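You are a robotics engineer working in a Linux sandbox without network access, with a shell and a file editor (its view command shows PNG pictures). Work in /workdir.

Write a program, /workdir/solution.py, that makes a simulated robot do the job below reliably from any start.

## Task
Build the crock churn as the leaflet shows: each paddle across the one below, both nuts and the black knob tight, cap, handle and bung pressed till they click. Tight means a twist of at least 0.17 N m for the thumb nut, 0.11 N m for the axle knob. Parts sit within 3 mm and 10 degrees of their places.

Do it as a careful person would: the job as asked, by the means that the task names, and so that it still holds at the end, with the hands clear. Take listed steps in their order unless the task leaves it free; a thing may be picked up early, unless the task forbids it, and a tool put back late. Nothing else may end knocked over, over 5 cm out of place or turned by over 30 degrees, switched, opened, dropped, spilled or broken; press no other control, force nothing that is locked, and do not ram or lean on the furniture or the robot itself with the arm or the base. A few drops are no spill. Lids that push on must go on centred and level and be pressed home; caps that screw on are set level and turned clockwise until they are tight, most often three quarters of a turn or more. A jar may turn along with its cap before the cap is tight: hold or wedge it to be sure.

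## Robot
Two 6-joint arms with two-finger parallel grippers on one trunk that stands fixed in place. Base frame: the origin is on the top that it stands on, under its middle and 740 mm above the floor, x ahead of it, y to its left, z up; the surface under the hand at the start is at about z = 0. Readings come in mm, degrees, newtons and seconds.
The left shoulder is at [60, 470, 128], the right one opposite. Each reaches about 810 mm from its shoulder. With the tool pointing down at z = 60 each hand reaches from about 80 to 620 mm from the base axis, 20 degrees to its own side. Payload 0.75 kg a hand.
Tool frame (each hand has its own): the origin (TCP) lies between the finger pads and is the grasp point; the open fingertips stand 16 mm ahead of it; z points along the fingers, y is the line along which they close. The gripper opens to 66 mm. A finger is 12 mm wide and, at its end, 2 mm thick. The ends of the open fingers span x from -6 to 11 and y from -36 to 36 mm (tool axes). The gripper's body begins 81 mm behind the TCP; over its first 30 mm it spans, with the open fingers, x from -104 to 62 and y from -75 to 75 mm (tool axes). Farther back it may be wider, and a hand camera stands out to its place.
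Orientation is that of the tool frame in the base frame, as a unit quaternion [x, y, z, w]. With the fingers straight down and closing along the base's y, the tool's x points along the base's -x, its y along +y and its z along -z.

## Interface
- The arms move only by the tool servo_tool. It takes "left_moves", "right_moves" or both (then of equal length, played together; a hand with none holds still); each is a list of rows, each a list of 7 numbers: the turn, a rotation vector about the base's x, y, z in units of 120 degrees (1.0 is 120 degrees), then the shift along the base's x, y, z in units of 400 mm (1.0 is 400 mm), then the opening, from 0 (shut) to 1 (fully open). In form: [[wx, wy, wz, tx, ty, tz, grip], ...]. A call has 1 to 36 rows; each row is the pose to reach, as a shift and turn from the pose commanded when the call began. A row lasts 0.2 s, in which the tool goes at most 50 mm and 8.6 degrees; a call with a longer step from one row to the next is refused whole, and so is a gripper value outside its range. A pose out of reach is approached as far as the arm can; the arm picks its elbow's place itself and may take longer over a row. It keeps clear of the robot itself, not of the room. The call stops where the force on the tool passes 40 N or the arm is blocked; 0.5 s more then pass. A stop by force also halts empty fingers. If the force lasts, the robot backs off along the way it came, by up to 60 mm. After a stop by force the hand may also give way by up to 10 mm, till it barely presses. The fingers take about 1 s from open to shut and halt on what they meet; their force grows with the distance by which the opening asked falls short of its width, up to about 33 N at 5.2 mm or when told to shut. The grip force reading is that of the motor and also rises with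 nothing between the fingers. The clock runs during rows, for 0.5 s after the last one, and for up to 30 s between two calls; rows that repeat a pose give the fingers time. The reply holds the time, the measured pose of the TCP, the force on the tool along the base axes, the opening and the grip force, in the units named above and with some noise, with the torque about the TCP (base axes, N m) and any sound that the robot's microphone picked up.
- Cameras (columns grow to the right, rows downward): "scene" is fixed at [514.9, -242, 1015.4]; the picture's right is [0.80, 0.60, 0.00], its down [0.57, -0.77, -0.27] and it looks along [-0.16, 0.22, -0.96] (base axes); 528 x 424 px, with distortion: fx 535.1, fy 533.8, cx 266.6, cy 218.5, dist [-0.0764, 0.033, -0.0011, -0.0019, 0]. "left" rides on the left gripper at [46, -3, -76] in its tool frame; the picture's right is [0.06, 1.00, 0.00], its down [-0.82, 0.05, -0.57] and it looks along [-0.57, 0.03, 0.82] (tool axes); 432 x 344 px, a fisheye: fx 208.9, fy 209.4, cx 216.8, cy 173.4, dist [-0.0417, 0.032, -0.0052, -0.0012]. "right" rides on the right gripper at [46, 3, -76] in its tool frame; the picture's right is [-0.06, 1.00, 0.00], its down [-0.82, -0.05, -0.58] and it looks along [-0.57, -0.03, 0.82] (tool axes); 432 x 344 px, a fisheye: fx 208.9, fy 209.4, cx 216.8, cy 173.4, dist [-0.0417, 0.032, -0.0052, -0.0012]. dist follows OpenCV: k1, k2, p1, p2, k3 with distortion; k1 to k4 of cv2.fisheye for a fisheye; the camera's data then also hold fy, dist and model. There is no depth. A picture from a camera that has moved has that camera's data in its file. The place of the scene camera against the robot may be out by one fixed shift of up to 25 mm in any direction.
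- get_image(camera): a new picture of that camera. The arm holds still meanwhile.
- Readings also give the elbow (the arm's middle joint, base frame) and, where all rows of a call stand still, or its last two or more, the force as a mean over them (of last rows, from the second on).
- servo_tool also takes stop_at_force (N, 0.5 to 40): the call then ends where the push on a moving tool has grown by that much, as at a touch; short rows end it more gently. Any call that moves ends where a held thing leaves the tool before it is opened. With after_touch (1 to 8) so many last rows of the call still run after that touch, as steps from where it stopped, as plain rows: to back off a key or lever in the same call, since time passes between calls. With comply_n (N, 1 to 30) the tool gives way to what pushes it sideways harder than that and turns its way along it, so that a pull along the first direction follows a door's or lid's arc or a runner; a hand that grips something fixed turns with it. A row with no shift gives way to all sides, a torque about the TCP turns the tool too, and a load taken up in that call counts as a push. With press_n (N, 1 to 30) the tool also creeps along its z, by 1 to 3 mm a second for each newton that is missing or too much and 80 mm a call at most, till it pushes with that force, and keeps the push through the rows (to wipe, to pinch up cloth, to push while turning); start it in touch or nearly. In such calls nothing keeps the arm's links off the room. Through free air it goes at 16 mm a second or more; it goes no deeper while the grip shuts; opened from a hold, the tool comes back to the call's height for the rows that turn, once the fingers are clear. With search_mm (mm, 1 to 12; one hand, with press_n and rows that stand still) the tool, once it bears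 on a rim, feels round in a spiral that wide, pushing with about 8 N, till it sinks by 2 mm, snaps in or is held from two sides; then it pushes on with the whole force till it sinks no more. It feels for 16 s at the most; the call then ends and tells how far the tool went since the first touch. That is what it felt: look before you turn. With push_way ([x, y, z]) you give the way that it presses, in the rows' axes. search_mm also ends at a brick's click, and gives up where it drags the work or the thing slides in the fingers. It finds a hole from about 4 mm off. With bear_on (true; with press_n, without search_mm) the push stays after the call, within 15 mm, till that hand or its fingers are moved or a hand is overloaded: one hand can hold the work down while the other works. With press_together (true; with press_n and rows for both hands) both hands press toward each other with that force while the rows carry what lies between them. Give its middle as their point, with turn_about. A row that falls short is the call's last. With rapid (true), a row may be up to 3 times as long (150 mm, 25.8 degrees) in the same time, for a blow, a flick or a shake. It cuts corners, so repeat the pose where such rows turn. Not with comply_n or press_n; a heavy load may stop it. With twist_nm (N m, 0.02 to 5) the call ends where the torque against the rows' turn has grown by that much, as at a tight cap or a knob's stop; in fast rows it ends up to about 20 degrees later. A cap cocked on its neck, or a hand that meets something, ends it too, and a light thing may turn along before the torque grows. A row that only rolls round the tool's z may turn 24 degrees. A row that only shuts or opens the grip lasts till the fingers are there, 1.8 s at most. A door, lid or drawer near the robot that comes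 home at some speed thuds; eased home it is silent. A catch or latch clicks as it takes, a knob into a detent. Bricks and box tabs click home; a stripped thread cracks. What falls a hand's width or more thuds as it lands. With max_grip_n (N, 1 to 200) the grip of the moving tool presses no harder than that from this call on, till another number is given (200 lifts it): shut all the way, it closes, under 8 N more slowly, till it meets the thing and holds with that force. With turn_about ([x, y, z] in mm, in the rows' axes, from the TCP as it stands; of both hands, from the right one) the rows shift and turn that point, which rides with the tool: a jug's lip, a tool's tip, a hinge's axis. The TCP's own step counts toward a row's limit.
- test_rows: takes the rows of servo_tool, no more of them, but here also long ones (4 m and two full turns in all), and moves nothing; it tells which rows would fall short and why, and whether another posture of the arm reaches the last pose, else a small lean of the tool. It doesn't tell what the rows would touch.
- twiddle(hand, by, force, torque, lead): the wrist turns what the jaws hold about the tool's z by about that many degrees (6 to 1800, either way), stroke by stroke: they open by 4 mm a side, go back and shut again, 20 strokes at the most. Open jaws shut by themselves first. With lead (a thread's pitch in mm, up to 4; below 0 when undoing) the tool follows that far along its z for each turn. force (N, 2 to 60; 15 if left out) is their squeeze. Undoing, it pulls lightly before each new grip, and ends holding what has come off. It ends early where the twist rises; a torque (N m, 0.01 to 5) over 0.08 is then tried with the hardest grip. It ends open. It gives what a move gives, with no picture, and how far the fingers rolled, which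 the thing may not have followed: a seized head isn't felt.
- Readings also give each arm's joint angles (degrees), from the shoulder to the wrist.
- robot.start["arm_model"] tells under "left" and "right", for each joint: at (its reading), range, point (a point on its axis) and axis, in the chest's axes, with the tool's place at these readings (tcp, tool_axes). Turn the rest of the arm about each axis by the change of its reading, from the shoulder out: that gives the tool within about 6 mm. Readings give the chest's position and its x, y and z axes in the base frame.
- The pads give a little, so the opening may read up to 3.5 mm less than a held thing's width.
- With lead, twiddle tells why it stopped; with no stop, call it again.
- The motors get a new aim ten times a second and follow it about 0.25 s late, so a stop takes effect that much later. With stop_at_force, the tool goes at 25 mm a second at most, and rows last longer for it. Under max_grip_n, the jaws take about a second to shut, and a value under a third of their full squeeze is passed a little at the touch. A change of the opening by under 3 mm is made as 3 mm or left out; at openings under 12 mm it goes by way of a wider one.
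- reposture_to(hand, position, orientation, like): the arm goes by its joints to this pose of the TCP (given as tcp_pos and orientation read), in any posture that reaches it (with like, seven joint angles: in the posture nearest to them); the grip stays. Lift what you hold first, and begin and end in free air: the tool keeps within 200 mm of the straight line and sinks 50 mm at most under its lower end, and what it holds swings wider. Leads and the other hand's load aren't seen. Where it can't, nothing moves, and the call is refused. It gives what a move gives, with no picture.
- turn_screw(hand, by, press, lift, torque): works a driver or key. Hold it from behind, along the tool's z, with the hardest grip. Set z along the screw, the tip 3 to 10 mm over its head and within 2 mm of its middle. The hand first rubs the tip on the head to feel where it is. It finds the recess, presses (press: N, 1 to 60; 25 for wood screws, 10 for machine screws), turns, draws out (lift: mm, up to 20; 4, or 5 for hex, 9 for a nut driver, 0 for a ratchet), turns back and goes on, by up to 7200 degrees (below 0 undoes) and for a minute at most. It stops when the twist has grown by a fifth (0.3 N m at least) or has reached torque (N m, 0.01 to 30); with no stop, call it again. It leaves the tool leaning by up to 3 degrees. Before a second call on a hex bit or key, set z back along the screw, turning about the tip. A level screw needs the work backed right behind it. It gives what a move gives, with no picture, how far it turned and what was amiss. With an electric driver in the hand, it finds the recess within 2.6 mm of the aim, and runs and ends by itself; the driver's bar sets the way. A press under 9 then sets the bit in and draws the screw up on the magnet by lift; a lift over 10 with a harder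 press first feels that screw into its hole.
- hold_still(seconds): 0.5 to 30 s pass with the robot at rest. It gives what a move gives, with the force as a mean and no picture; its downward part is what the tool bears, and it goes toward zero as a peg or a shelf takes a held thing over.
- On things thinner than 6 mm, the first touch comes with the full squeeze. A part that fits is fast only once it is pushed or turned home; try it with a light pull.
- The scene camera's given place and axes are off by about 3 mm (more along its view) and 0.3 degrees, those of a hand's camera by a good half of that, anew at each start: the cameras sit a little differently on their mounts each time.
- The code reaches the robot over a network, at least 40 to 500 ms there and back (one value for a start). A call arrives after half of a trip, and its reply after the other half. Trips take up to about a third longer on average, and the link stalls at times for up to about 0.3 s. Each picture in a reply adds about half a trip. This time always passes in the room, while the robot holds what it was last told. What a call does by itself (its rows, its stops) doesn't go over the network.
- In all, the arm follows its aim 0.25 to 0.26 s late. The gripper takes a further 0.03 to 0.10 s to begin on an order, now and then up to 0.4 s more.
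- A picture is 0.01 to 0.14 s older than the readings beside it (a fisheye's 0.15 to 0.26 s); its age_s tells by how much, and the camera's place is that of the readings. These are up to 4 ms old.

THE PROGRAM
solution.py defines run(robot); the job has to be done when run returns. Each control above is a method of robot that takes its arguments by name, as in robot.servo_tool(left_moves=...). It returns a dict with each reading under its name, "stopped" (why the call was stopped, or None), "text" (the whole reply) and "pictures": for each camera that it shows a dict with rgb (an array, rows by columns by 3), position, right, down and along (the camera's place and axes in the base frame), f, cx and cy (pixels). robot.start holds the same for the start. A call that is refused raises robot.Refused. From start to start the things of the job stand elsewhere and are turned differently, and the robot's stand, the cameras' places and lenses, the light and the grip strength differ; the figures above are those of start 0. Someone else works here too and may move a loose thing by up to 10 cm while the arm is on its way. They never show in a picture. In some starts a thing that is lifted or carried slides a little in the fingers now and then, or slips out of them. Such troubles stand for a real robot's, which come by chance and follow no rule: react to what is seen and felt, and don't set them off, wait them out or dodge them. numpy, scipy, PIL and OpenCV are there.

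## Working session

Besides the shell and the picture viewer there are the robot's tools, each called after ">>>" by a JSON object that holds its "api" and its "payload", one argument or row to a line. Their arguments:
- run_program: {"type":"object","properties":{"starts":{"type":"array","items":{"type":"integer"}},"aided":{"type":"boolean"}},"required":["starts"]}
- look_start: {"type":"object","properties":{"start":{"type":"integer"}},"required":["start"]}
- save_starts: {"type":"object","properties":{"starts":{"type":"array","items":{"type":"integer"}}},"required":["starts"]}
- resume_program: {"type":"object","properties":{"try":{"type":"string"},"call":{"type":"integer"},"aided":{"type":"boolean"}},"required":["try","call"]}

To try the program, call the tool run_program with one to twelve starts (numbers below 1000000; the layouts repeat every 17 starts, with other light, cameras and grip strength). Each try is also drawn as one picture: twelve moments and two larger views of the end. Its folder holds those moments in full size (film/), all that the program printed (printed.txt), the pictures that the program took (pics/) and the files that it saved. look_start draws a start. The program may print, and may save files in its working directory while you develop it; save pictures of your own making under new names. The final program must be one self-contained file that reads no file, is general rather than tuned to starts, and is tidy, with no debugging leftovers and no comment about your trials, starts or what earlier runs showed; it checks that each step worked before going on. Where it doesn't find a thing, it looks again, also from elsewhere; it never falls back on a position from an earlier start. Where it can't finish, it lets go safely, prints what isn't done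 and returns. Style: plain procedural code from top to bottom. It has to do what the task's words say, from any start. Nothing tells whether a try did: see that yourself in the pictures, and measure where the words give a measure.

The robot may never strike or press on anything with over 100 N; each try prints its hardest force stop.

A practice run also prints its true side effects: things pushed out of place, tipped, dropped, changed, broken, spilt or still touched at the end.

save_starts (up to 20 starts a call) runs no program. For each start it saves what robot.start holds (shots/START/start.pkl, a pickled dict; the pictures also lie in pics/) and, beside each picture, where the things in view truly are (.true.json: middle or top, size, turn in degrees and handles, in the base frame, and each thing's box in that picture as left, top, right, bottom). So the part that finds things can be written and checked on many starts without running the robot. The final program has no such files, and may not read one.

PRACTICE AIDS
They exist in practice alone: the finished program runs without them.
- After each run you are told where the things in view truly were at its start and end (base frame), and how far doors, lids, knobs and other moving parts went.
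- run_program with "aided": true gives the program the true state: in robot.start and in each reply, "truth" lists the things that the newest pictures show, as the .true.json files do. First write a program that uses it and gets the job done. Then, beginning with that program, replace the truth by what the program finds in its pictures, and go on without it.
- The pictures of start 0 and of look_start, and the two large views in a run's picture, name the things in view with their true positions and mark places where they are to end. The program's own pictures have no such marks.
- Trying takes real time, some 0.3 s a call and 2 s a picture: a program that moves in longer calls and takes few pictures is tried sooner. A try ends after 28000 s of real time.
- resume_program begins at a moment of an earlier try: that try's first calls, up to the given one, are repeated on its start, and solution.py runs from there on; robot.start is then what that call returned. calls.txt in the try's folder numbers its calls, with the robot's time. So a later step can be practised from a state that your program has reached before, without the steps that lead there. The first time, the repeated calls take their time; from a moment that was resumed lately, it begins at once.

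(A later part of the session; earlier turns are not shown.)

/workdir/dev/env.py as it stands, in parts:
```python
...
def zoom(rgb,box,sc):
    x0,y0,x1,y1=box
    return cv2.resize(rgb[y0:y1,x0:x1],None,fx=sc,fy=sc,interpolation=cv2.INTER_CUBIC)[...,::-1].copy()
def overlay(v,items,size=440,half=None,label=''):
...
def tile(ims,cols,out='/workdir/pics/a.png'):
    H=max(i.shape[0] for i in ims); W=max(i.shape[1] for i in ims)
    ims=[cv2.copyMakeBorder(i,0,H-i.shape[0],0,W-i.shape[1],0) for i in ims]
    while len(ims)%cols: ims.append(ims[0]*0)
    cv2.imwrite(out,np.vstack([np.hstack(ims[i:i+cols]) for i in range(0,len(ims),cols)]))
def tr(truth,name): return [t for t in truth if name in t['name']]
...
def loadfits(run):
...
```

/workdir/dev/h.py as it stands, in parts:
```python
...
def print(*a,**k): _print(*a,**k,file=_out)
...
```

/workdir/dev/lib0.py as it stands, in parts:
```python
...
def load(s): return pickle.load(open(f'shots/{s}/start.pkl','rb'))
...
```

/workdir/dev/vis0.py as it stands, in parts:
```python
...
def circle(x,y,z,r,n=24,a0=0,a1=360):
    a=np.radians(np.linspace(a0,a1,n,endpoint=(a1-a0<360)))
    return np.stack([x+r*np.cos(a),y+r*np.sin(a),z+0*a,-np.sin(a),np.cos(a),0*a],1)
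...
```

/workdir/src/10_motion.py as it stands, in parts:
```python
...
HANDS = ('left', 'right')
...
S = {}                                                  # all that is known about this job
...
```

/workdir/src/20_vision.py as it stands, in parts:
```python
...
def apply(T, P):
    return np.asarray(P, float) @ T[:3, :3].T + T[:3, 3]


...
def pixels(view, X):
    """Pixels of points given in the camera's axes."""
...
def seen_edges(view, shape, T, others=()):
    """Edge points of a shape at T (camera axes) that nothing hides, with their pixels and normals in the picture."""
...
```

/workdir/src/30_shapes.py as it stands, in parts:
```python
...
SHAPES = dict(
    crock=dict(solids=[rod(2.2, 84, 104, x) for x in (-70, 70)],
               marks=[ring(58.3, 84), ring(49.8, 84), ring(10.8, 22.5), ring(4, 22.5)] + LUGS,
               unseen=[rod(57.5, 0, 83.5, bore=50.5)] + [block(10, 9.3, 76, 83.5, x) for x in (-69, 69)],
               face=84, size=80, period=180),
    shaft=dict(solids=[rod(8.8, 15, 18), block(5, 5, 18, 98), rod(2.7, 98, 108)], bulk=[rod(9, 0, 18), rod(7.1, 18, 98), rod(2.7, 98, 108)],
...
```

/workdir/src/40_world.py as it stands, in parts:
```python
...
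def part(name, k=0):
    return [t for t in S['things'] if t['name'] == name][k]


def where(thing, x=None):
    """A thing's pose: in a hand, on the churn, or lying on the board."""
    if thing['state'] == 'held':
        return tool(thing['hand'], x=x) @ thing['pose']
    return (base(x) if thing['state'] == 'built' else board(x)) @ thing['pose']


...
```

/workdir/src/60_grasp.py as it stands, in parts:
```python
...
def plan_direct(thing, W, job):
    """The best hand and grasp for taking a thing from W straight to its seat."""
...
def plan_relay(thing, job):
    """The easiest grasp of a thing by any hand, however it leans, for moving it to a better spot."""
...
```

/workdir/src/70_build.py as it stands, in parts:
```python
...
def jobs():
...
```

View /workdir/pics/a.png

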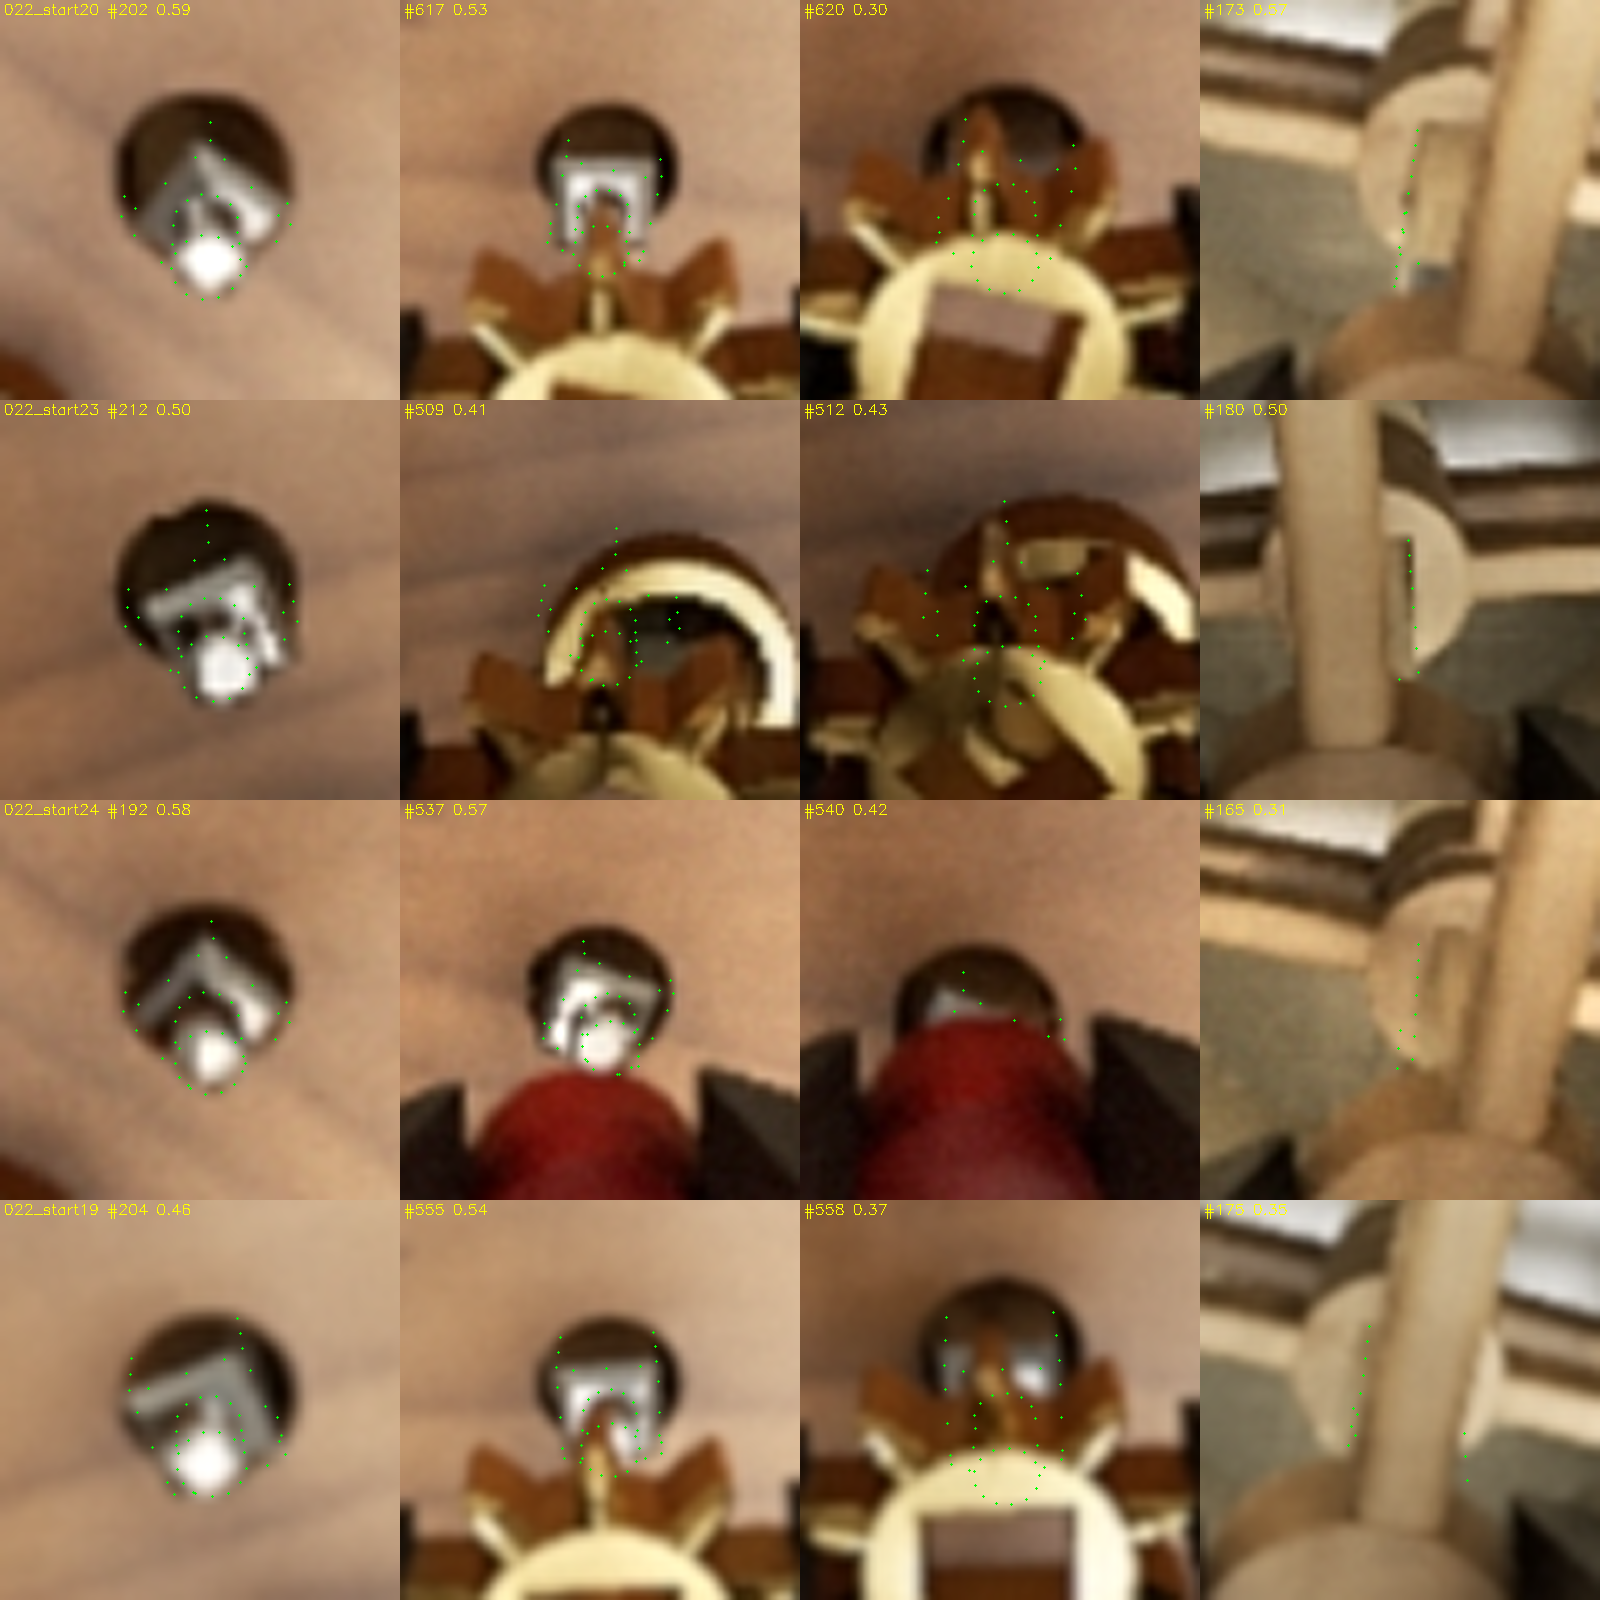

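```bash
cd /workdir; ./show 022_start17 225 292 | grep "touch\|see_built\|see_held" | cut -c1-110 | head -24; cat > dev/t.py <<'EOF'
exec(open('/workdir/dev/env.py').read())
ims=[]
for run in ('022_start20','022_start23'):
    L,F=loadfits(run); last={}
    for f in F:
        if f['name']=='shaft' and f['call']<60: last[f['call']]=f
    fs=list(last.values()); print([f['call'] for f in fs])
    for f in [fs[0],fs[2],fs[-4],fs[-3]]:
        v=f['view']; c=pixels(v,apply(f['T'],(0,0,96))).round().astype(int); h=30
        im=zoom(v['rgb'],(c[0]-h,c[1]-h,c[0]+h,c[1]+h),400/(2*h))
        for a,b in seen_edges(v,SHAPES['shaft'],f['T'],f['others'])[1]: cv2.circle(im,(int((a-c[0]+h+.5)*200/h),int((b-c[1]+h+.5)*200/h)),1,(0,255,0),-1)
        cv2.putText(im,'%d %.2f'%(f['call'],f['score']),(3,14),0,.5,(0,255,255),1); ims.append(im)
tile(ims,4)
EOF
python dev/t.py
```

```text
 227.0 #113 see_held paddle 0.28 [ 3.05 -0.04 14.95] rot [   2.8    1.7 -165.1] gap 22.3
 227.0 #113 see_built shaft 0.51 [0.1 0.5 7.5 | tilt 0.1 -0.6 yaw 7.1]
 231.1 #114 touch paddle 1.1 0 -> 52.8 (entry 52.5)
 233.8 #116 see_held paddle 0.30 [ 3.05 -0.04 14.95] rot [   2.8    1.7 -165.1] gap 22.3
 233.8 #116 see_built shaft 0.55 [0.1 0.5 7.5 | tilt 0.2 -0.5 yaw 8.7]
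 238.1 #117 touch paddle -1.1 0 -> 52.0 (entry 52.5)
 240.6 #119 see_held paddle 0.29 [ 3.05 -0.04 14.95] rot [   2.8    1.7 -165.1] gap 22.3
 240.6 #119 see_built shaft 0.41 [0.1 0.5 7.5 | tilt 0.2 -0.5 yaw 8.7]
 244.8 #120 touch paddle 0 1.1 -> 50.7 (entry 52.5)
 247.5 #122 see_held paddle 0.32 [ 3.05 -0.04 14.95] rot [   2.8    1.7 -165.1] gap 22.3
 247.5 #122 see_built shaft 0.57 [0.1 0.5 7.5 | tilt 1.0 -0.5 yaw 9.6]
 256.8 #125 touch paddle 0 -1.1 -> 50.7 (entry 52.5)
 259.4 #127 see_held paddle 0.30 [ 3.05 -0.04 14.95] rot [   2.8    1.7 -165.1] gap 22.3
 259.4 #127 see_built shaft 0.63 [0.1 0.5 7.6 | tilt 1.9 0.0 yaw 10.6]
 268.1 #130 touch paddle 0 0 -> 57.5 (entry 52.5)
 270.5 #132 see_held paddle 0.32 [ 3.05 -0.04 14.95] rot [   2.8    1.7 -165.1] gap 22.3
 270.5 #132 see_built shaft 0.51 [0.1 0.4 7.6 | tilt 1.2 -0.1 yaw 11.6]
 274.6 #133 touch paddle 2 0 -> 51.9 (entry 52.5)
 277.3 #135 see_held paddle 0.34 [ 3.05 -0.04 14.95] rot [   2.8    1.7 -165.1] gap 22.3
 277.3 #135 see_built shaft 0.32 [0.1 0.4 7.6 | tilt 1.2 -0.1 yaw 11.6]
 281.6 #136 touch paddle -2 0 -> 50.9 (entry 52.5)
 284.3 #138 see_held paddle 0.37 [ 3.05 -0.04 14.95] rot [   2.8    1.7 -165.1] gap 22.3
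 284.3 #138 see_built shaft 0.50 [0.1 0.4 7.5 | tilt 0.2 -0.8 yaw 11.8]
[19, 22, 26, 28, 31, 37, 49, 52]
[19, 22, 26, 28, 31, 37]
```

View /workdir/pics/a.png

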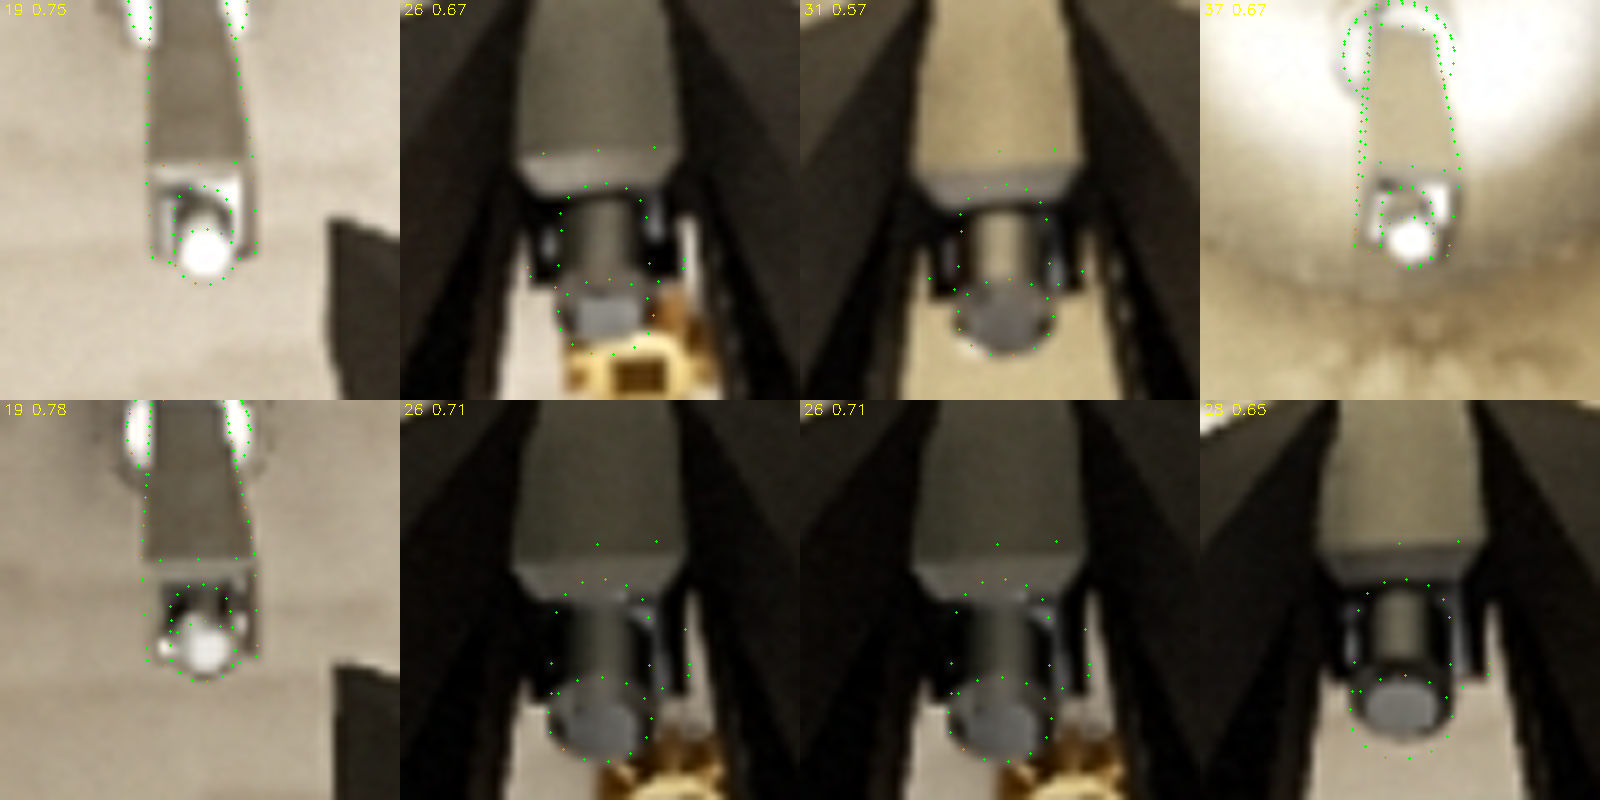

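```bash
cd /workdir; grep CHECKPOINT runs/022_start2[24]/trace.txt | grep nut; cat > dev/ck.py <<'EOF'
exec(open('/workdir/dev/env.py').read())
import os
def loadck(run,tag,k=-1):
    t=[l.split() for l in open(f'/workdir/runs/{run}/trace.txt') if l.startswith('== CHECKPOINT '+tag)][k]
    f=glob.glob('/workdir/ck/%.2f_*'%float(t[-1]))[0]; S.update(pickle.load(open(f,'rb')))
    for t in S['things']: t['shape']=SHAPES[t['name']]
EOF
cat > dev/t.py <<'EOF'
exec(open('/workdir/dev/ck.py').read())
for run in ('022_start22','022_start19'):
    loadck(run,'nut'); job=jobs()[8]; th=part('pinion')
    print(plan_direct(th,where(th),job)['cost'])
    for h in HANDS: print(h,job['costs'][h][0].T.round(0))
    print(plan_relay(th,job)['cost'])
EOF
python dev/t.py
```

```text
runs/022_start22/trace.txt:== CHECKPOINT nut call 336 t 566.5
runs/022_start22/trace.txt:== CHECKPOINT nut call 450 t 729.3
runs/022_start24/trace.txt:== CHECKPOINT nut call 352 t 648.4
runs/022_start24/trace.txt:== CHECKPOINT nut call 495 t 868.9
inf
left [[inf inf inf inf inf inf inf inf inf inf]
 [inf inf inf inf inf inf inf inf inf inf]
 [inf inf inf inf inf inf inf inf inf inf]]
right [[inf inf inf inf inf inf inf inf inf inf]
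 [inf inf inf inf inf inf inf inf inf inf]
 [inf inf inf inf inf inf inf inf inf inf]]
inf
inf
left [[inf inf inf inf inf inf inf inf inf inf]
 [inf inf inf inf inf inf inf inf inf inf]
 [inf inf inf inf inf inf inf inf inf inf]]
right [[17. 17. inf inf 29. inf 33. inf inf 18.]
 [23. 23. inf inf 36. inf 39. inf inf 24.]
 [22. 23. inf inf 34. inf 38. inf inf 23.]]
63.30156757323379
```

```bash
cd /workdir; ./show 022_start20 1440 1495 140| grep -v "REFRESH\|settle\|travel\|see_lying" | tail -32; ./show 022_start19 1600 1640 140| grep -v "REFRESH\|settle\|travel\|see_lying" | tail -24
```

```text
1441.7 #941 dip h 8.0 at 9.5 err 1.20 -0.48 -> [1.1 -36.9 115.6 | tilt 0.6 -0.5 yaw 15.1] Fz -1 
1441.7 #942 see_held bung 0.67 [ 1.97 -0.13 29.1 ] rot [  7.2  -0.5 -30.6] gap 22.5
1441.7 #942 see_landmark 0.63 [312.4 -54.4 128.8  10.2]
1444.3 #943 dip h -7.0 at -1.0 err -0.94 -0.11 -> [-0.7 -36.8 105.1 | tilt -0.3 -0.6 yaw 14.9] Fz 6 
1444.3 #943 touch bung 0 0 -> 8.6 (entry 9.6)
1446.6 #944 dip h -2.0 at 7.2 err -1.93 -0.15 -> [-0.9 -36.6 103.7 | tilt -0.7 -0.5 yaw 15.0] Fz 11 
1448.4 #945 bear_down 4 [-3.0 -36.3 103.4 | tilt -0.5 -0.5 yaw 14.9] F [4.5, -7.8, 10.2] gap 22.5 
1450.1 #946 bear_down 0 [-4.1 -36.8 103.6 | tilt -0.2 -0.4 yaw 14.9] F [-7.8, 12.9, -6.6] gap 22.5 
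1451.1 #947 set_jaws 32.0 -> 32.4 
1453.0 #948 go left miss [-0.6 -0.2  1.7] F [-4.2, 6.9, -3.4]  
1454.2 #949 set_jaws 0.0 -> 0.0 
1454.2 #950 see_landmark 0.51 [312.3 -54.3 128.8  10.4]
1457.8 #952 dip h 10.0 at 19.4 err -0.88 0.31 -> tool [-2.3 -36.8 160.3 | tilt -5.9 1.7 yaw -15.3] Fz -5 
1462.5 #954 dip h 10.0 at 17.9 err 1.87 -0.84 -> tool [0.4 -36.3 158.8 | tilt -5.2 1.6 yaw -15.2] Fz -0 
1466.8 #956 dip h 10.0 at 51.2 err -1.02 0.31 -> tool [0.9 -37.3 192.2 | tilt -9.1 2.3 yaw -15.4] Fz -0 
1472.0 #957 dip h -4.0 at 21.7 err 0.39 0.04 -> tool [-0.8 -36.9 162.7 | tilt -6.1 1.8 yaw -15.3] Fz -2 
1473.7 #958 bear_down 4 tool [10.7 -38.0 157.1 | tilt -2.3 1.3 yaw -15.3] F [1.0, -0.8, -0.8] gap 0.0 
1475.5 #959 bear_down 7 tool [11.3 -37.8 147.8 | tilt -1.2 1.2 yaw -15.4] F [3.6, -6.8, 2.7] gap 0.0 
1477.3 #960 bear_down 10 tool [15.4 -38.7 134.5 | tilt 1.4 0.6 yaw -15.4] F [-5.7, 12.3, -2.7] gap 0.0 
1479.1 #961 bear_down 13 tool [16.8 -39.0 118.5 | tilt 3.3 0.4 yaw -15.4] F [-7.3, 14.1, 1.5] gap 0.0 
1480.9 #962 bear_down 16 tool [18.9 -40.8 111.1 | tilt 4.6 -0.0 yaw -15.2] F [2.7, -4.8, 18.3] gap 0.0 
1482.6 #963 bear_down 19 tool [18.8 -40.8 111.0 | tilt 4.6 -0.0 yaw -15.2] F [-6.6, 12.9, 18.9] gap 0.0 
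1484.4 #964 bear_down 22 tool [18.9 -40.8 110.9 | tilt 4.5 0.1 yaw -15.2] F [4.8, -7.2, 32.2] gap 0.0 
1486.1 #965 bear_down 25 tool [19.1 -40.8 110.7 | tilt 4.2 0.1 yaw -15.2] F [4.1, -6.6, 32.0] gap 0.0 
1487.4 #966 bear_down 28 tool [19.7 -40.1 111.5 | tilt 4.1 0.2 yaw -15.3] F [7.8, -15.1, 7.5] gap 0.0 ['stops so far: 1, the hardest at 40 N
1489.1 #967 bear_down 0 tool [15.8 -38.6 130.9 | tilt 1.5 0.7 yaw -15.3] F [-5.7, 10.8, -4.0] gap 0.0 ['stops so far: 1, the hardest at 40 N
1491.1 #968 go left miss [18.7 -5.7  0.2] F [1.7, -4.2, -2.7]  ['stops so far: 1, the hardest at 40 N']
<run_path>.Trouble: the bung does not click
LAST ['stops so far: 1, the hardest at 40 N']
TRUTH bung [ -0.6 -36.6] yaw 18 tilt 10 z [100. 126.]
1492.3 #970 set_jaws 34.0 -> 33.9 ['stops so far: 1, the hardest at 40 N']
1494.5 #971 go left miss [17.2 -2.1  2.4] F [1.4, -2.5, -2.4]  ['left hand out of reach, approached as far as the arm can: row 8 (row 8: the
1603.2 #970 see_held bung 0.67 [-0.45 -0.03 28.47] rot [ -0.1   0.2 120.3] gap 22.3
1603.2 #970 see_landmark 0.78 [317.3 -58.5 128.4   9.6]
1606.0 #971 dip h -7.0 at -1.6 err -1.97 0.20 -> [0.7 -38.9 104.5 | tilt -0.6 0.4 yaw -15.0] Fz -2 
1606.0 #971 touch bung 0 0 -> 8.0 (entry 9.6)
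1608.1 #972 dip h -2.0 at 6.8 err -1.58 0.15 -> [0.6 -38.7 103.3 | tilt -0.7 0.2 yaw -15.0] Fz 5 
1609.9 #973 bear_down 4 [0.6 -38.8 103.3 | tilt -0.5 0.3 yaw -15.0] F [-0.4, -1.1, 4.8] gap 22.3 
1611.8 #974 bear_down 7 [0.6 -38.8 103.0 | tilt -0.5 0.3 yaw -15.0] F [-2.6, -5.6, 6.8] gap 22.3 
1613.7 #975 bear_down 10 [0.4 -38.6 101.9 | tilt -0.6 0.5 yaw -15.1] F [-3.2, -5.8, 8.9] gap 22.3 
1615.5 #976 bear_down 0 [0.6 -38.4 101.9 | tilt -0.6 0.4 yaw -15.0] F [2.7, 4.5, -1.5] gap 22.3 
1616.6 #977 set_jaws 32.0 -> 32.4 
1618.8 #978 go right miss [ 0.   0.8 -0.7] F [-3.3, -5.7, -2.2]  
1620.0 #979 set_jaws 0.0 -> 0.0 
1620.0 #980 see_landmark 0.83 [317.3 -58.5 128.4   9.7]
1623.8 #982 dip h 10.0 at 10.2 err 0.70 0.74 -> tool [1.3 -39.4 149.2 | tilt 0.5 -0.9 yaw 105.3] Fz -1 
1626.2 #983 dip h -4.0 at 1.0 err -0.16 0.80 -> tool [1.7 -40.6 139.9 | tilt 0.2 -0.1 yaw 105.4] Fz 6 
1628.1 #984 bear_down 4 tool [1.8 -40.7 139.9 | tilt 0.3 -0.3 yaw 105.4] F [-5.1, -9.0, 1.0] gap 0.0 
1630.0 #985 bear_down 7 tool [1.5 -40.1 139.5 | tilt 0.3 -0.2 yaw 105.4] F [-2.4, -3.8, 7.8] gap 0.0 
1631.8 #986 bear_down 10 tool [1.2 -39.2 139.1 | tilt 0.2 -0.1 yaw 105.3] F [-4.5, -6.7, 11.5] gap 0.0 
1633.7 #987 bear_down 13 tool [1.6 -39.1 135.7 | tilt 0.2 0.3 yaw 105.4] F [-4.1, -5.0, 12.7] gap 0.0 ['heard: snap']
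1635.5 #988 bear_down 0 tool [1.9 -39.2 135.1 | tilt 0.2 0.4 yaw 105.3] F [8.5, 13.2, 5.3] gap 0.0 
1637.6 #989 go right miss [ 1.4 -0.1 -3.5] F [6.8, 9.9, 3.8]  
1639.4 #991 see_landmark 0.81 [316.7 -59.6 128.4   9.7]
1639.4 #991 see_built bung 0.55 [0.0 -36.6 99.1 | tilt 0.0 -0.1 yaw -15.0]
1639.4 #991 check bung 0.55 [-0.1  0.5  2.6] [ 0.1  0.  -0. ] TRUTH bung [ -0.3 -37.8] yaw -15 tilt 0 z [ 98. 119.]
```

```bash
cd /workdir; cat > dev/t.py <<'EOF'
exec(open('/workdir/dev/env.py').read())
ims=[]
for s in (17,18,20,22,25):
    run='022_start%d'%s; L,F=loadfits(run); low=[]
    job=None
    for l in open(f'runs/{run}/trace.txt'):
        w=l.split()
        if l.startswith('-----'): job=int(w[1])
        if ' see_landmark ' in l and float(w[3])<.52 and job in (6,7) or (' see_landmark ' in l and float(w[3])<.52 and job==11 and s in (22,25)): low.append((int(w[1][1:]),w[0]))
    print(s,low)
    for c,t in low[:3]:
        f=[f for f in F if f['call']==c and f['name']=='plate'][-1]
        ims.append(overlay(f['view'],[(SHAPES['plate'],f['T'],f['others'])],400,172,'%d #%d %s %.2f'%(s,c,t,f['score'])))
tile(ims[:12],4)
EOF
python dev/t.py
```

```text
17 [(334, '669.8'), (342, '686.5'), (345, '692.3'), (348, '698.3'), (351, '704.0')]
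18 [(304, '529.8'), (307, '535.0'), (310, '539.9')]
20 [(241, '405.4'), (269, '452.2'), (272, '457.0'), (437, '687.7'), (449, '704.9'), (491, '764.0'), (501, '778.6'), (535, '807.6')]
22 [(328, '553.6'), (682, '1132.0')]
25 [(386, '585.5'), (400, '606.1'), (412, '623.0'), (422, '636.0'), (432, '649.2'), (456, '684.5'), (500, '736.8'), (685, '1046.5')]
```

View /workdir/pics/a.png

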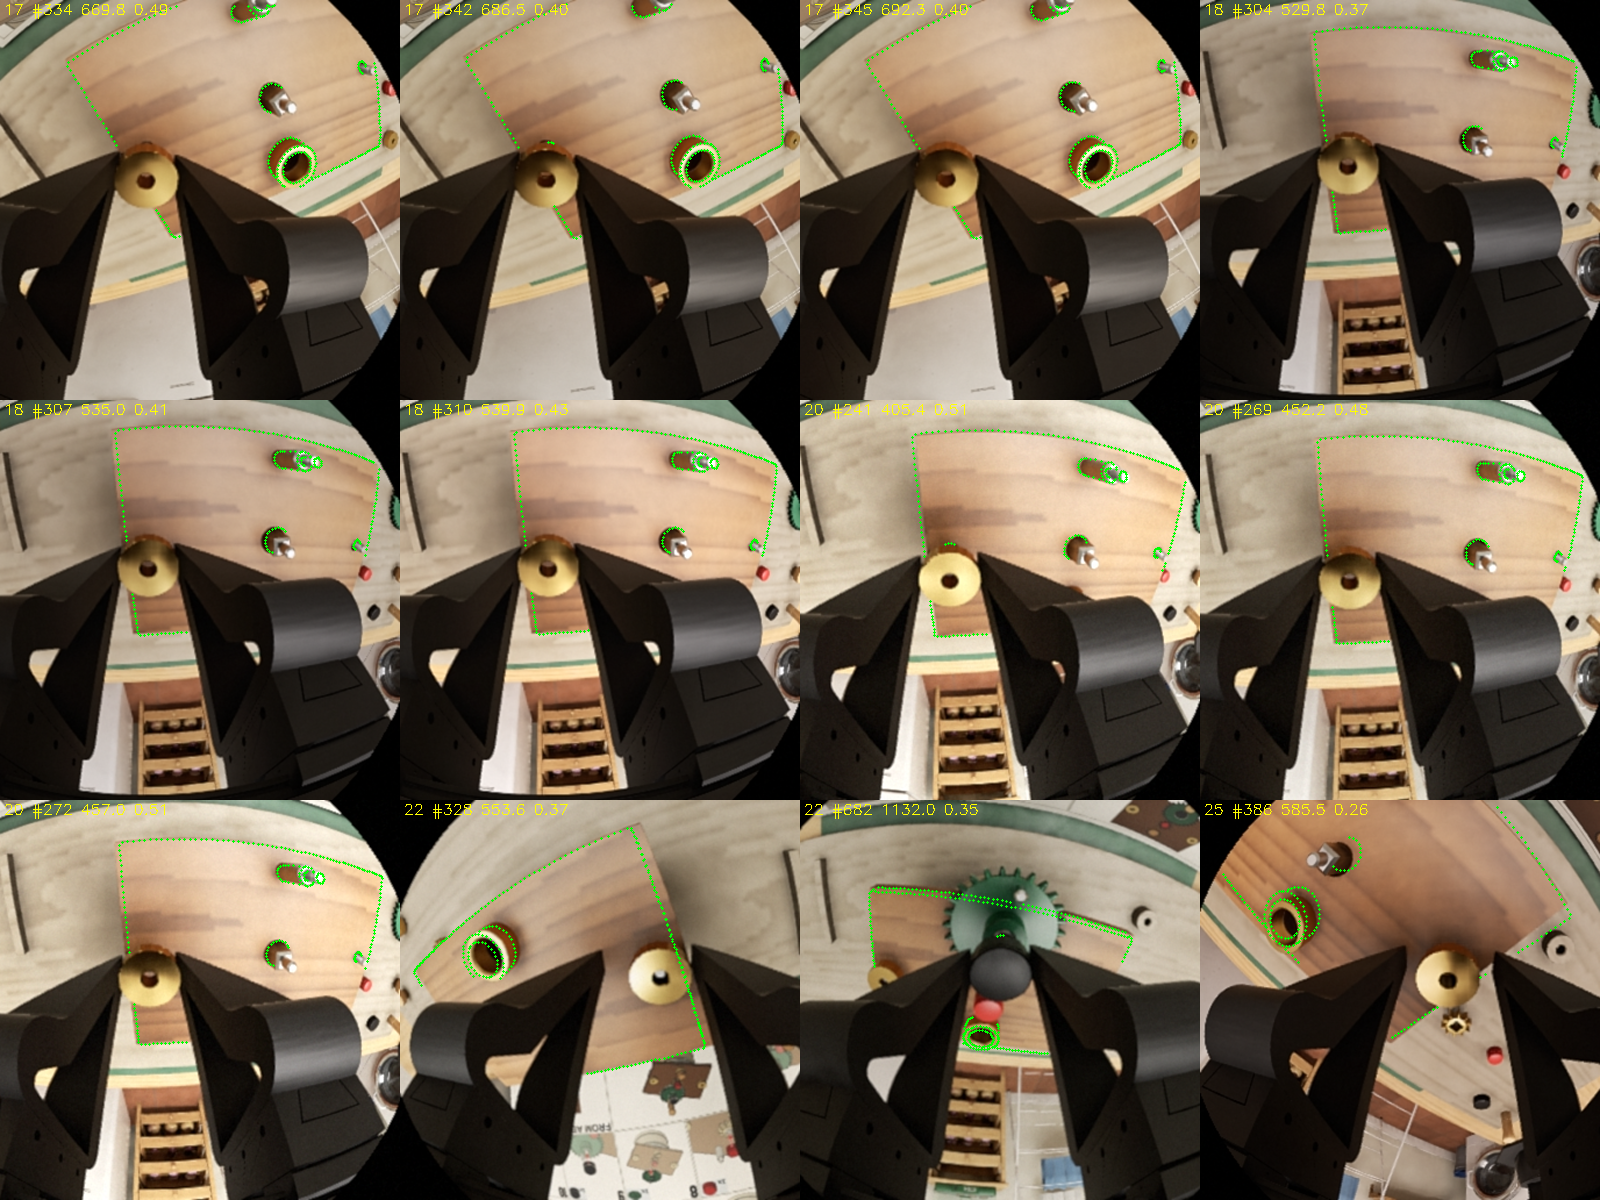

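```bash
cd /workdir; ./show 022_start17 195 228 130| grep "see_held\|set_jaws\|touch"; ./show 022_start20 228 238 130; for s in 17 18 19 20 22 23 24 25; do echo "$s: $(awk '/see_held/{n=$4; if(!(n in lo)||$5<lo[n])lo[n]=$5; if($5>hi[n])hi[n]=$5} END{for(n in lo) printf "%s %d-%d; ",n,lo[n]*100,hi[n]*100}' runs/022_start$s/trace.txt)"; done; cat > dev/t.py <<'EOF'
exec(open('/workdir/dev/env.py').read())
ims=[]
L,F=loadfits('022_start17'); last={}
for f in F:
    if f['name']=='paddle' and 98<f['call']<114: last[f['call']]=f
for f in list(last.values())[-4:]: ims.append(overlay(f['view'],[(SHAPES['paddle'],f['T'],f['others'])],400,120,'#%d %.2f'%(f['call'],f['score']))); print([(t['centre'],t['yaw'],t['tilt']) for t in tr(f['view']['truth'],'paddle') if t['centre'][2]>30 and t['centre'][2]>70])
L,F=loadfits('022_start20')
fs=[f for f in F if f['name']=='paddle' and 135<f['call']<143]
for f in fs[-4:]: ims.append(overlay(f['view'],[(SHAPES['paddle'],f['T'],f['others'])],400,120,'#%d %.2f'%(f['call'],f['score'])))
tile(ims,4)
EOF
python dev/t.py
```

```text
 197.2 #98 set_jaws 0.0 -> 22.3 
 199.7 #100 see_held paddle 0.69 [ 2.16 -0.19 15.95] rot [   1.8   -0.8 -165.5] gap 22.3
 204.3 #102 see_held paddle 0.54 [ 2.99 -0.03 15.1 ] rot [   2.4    1.  -165.2] gap 22.3
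 208.3 #105 see_held paddle 0.61 [ 3.05 -0.04 14.95] rot [   2.8    1.7 -165.1] gap 22.3
 217.8 #108 touch paddle 0 0 -> 58.2 (entry 52.5)
 220.2 #110 see_held paddle 0.31 [ 3.05 -0.04 14.95] rot [   2.8    1.7 -165.1] gap 22.3
 224.3 #111 touch paddle 0 0 -> 53.3 (entry 52.5)
 227.0 #113 see_held paddle 0.28 [ 3.05 -0.04 14.95] rot [   2.8    1.7 -165.1] gap 22.3
 237.5 #137 travel right miss [-0.3  0.9  1.8]
 237.5 #138 see_lying paddle False 0.00 [-310.1 -148.1 0.0 | tilt 0.0 0.0 yaw -0.7]
<run_path>.Trouble: the paddle is not where it was
LAST []
TRUTH paddle [0. 0.] yaw -176 tilt 0 z [54. 67.]; paddle [0. 0.] yaw 5 tilt 0 z [28. 41.]; paddle [-295.4  -91.4] yaw 1 tilt 0 z [
17: bung 65-71; pinion 67-79; cap 40-60; wheel 64-72; nut 63-85; shaft 63-70; plate 70-74; knob 62-83; paddle 28-75; handle 54-65; 
18: bung 64-70; pinion 64-82; cap 50-60; wheel 57-66; nut 71-84; shaft 64-70; plate 70-74; knob 61-79; paddle 53-74; handle 45-64; 
19: bung 67-75; pinion 60-80; cap 48-61; wheel 53-71; nut 72-85; shaft 62-65; plate 70-71; knob 65-81; paddle 50-72; handle 49-63; 
20: bung 63-71; pinion 67-78; cap 56-64; wheel 63-71; nut 68-85; shaft 56-67; plate 72-74; knob 62-80; paddle 32-73; handle 56-66; 
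22: bung 54-64; cap 49-66; wheel 56-66; nut 66-85; shaft 64-70; plate 68-72; knob 66-85; paddle 54-73; handle 53-67; 
23: bung 60-70; pinion 51-77; cap 34-56; wheel 55-60; nut 63-83; shaft 65-71; plate 71-75; knob 63-82; paddle 54-75; handle 44-67; 
24: bung 55-66; cap 47-56; wheel 63-67; nut 60-80; shaft 63-72; plate 69-72; knob 61-75; paddle 55-73; handle 57-66; 
25: bung 54-65; pinion 65-73; cap 51-61; wheel 51-69; nut 67-86; shaft 57-65; plate 68-72; knob 52-85; paddle 48-70; handle 50-65; 
[([288.0, 29.0, 155.0], 48.0, 2)]
[([292.0, 29.0, 139.0], 49.0, 5)]
[([291.0, 30.0, 142.0], 54.0, 24)]
[([292.0, 32.0, 144.0], 54.0, 23)]
```

View /workdir/pics/a.png

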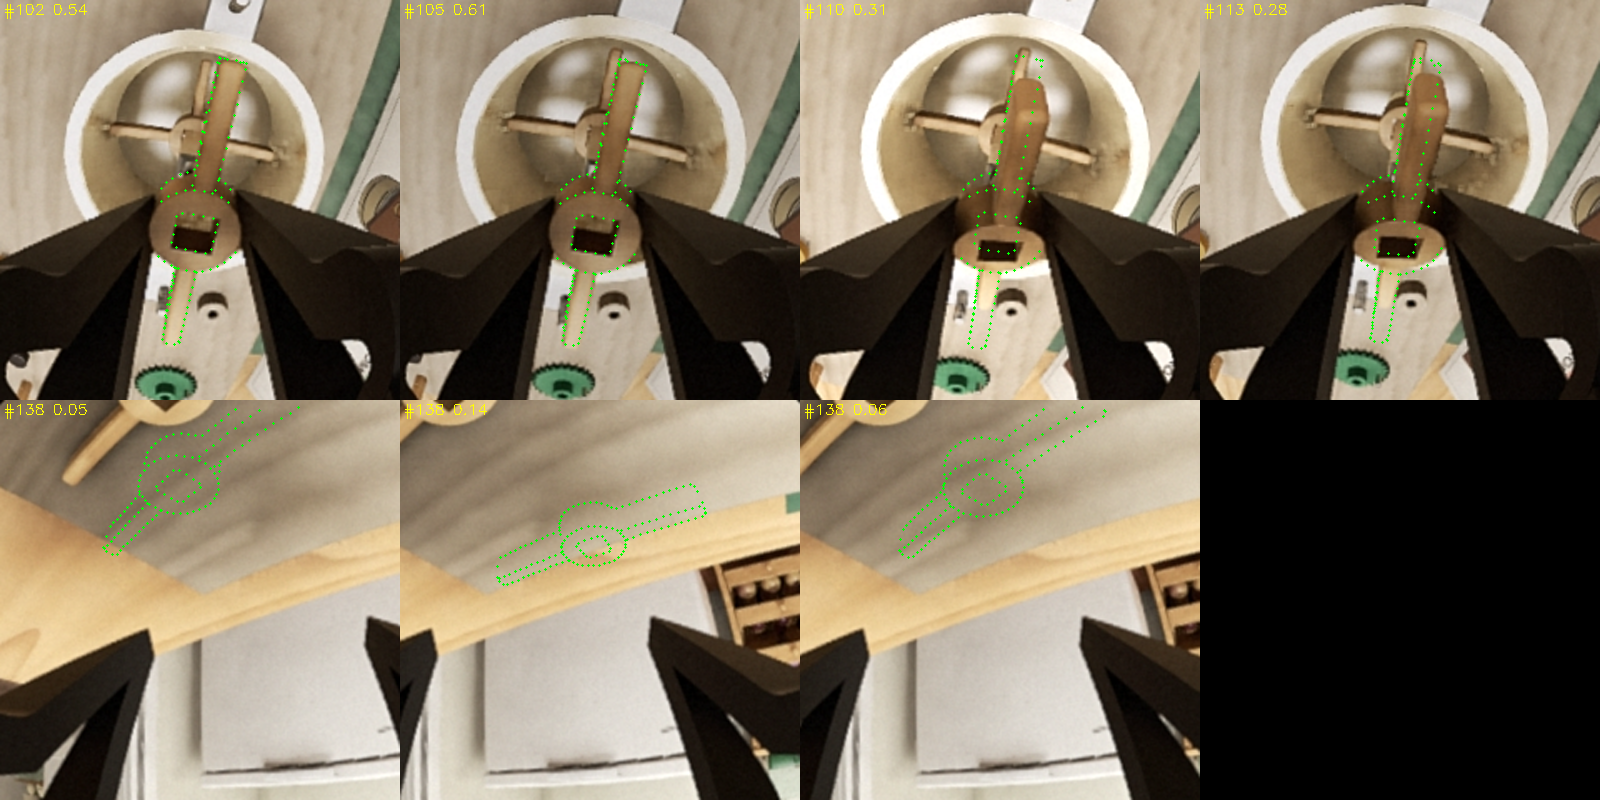

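```bash
cd /workdir; cat > dev/t.py <<'EOF'
exec(open('/workdir/dev/env.py').read())
ims=[]
D={s:loadfits('022_start%d'%s)[1] for s in (23,22)}
for name in ('cap','bung','handle','knob'):
    for s in D:
        last={}
        for f in D[s]:
            if f['name']==name: last[f['call']]=f
        fs=list(last.values())
        for f in (fs[0],fs[2],fs[7]): ims.append(overlay(f['view'],[(SHAPES[name],f['T'],f['others'])],270,None,'#%d %.2f'%(f['call'],f['score'])))
tile(ims,6)
EOF
python dev/t.py
```

```text
Traceback (most recent call last):
  File "/workdir/dev/t.py", line 10, in <module>
    for f in (fs[0],fs[2],fs[7]): ims.append(overlay(f['view'],[(SHAPES[name],f['T'],f['others'])],270,None,'#%d %.2f'%(f['call'],f['score'])))
                          ~~^^^
IndexError: list index out of range
```

View /workdir/pics/a.png

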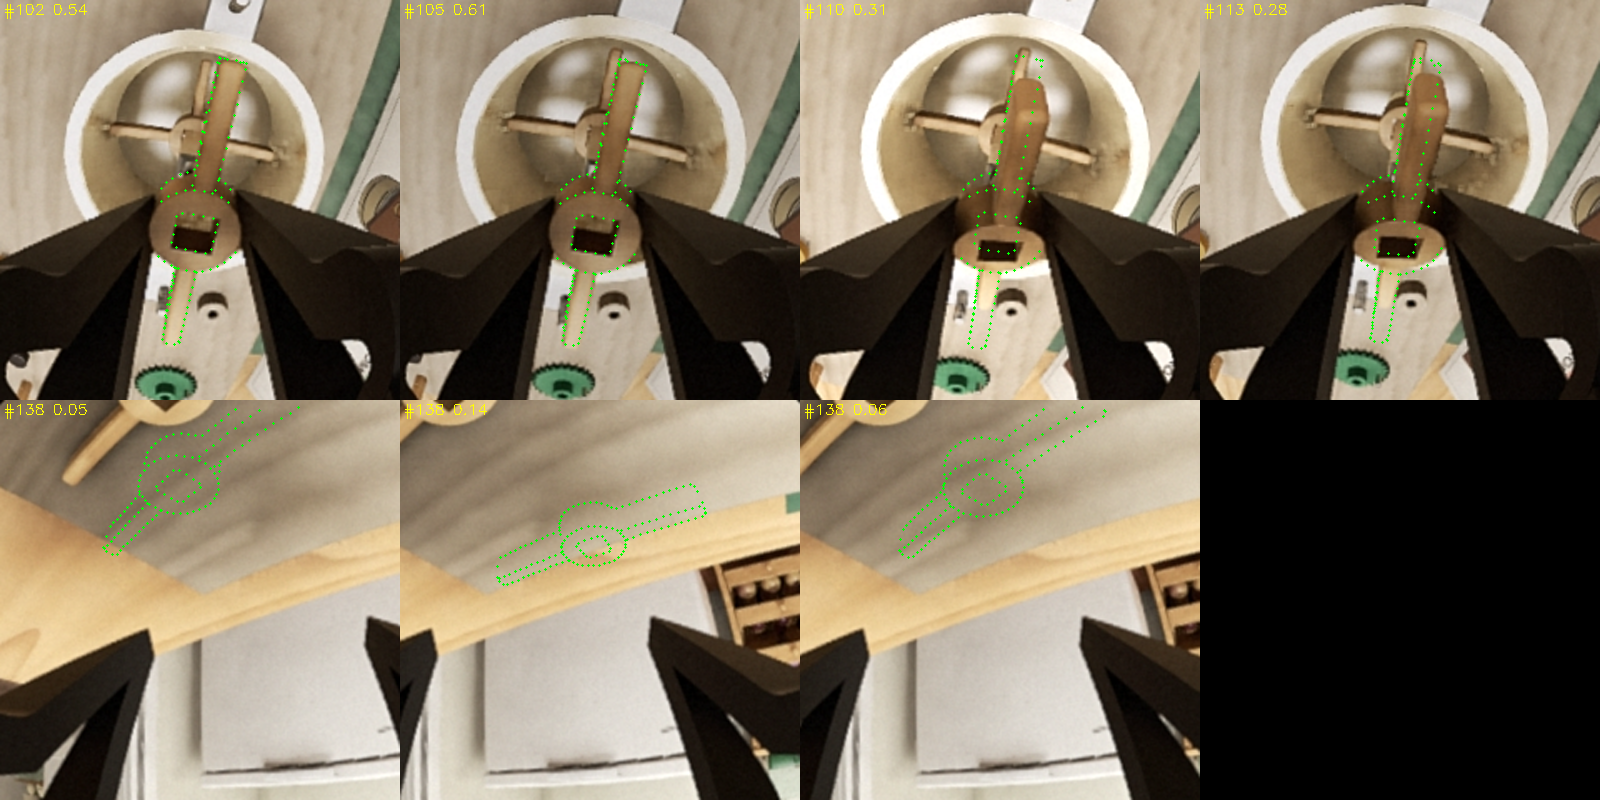

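```bash
cd /workdir; sed -i 's/fs\[7\]/fs[-2]/; s/(23,22)/(19,22)/' dev/t.py; python dev/t.py && echo ok
```

```text
ok
```

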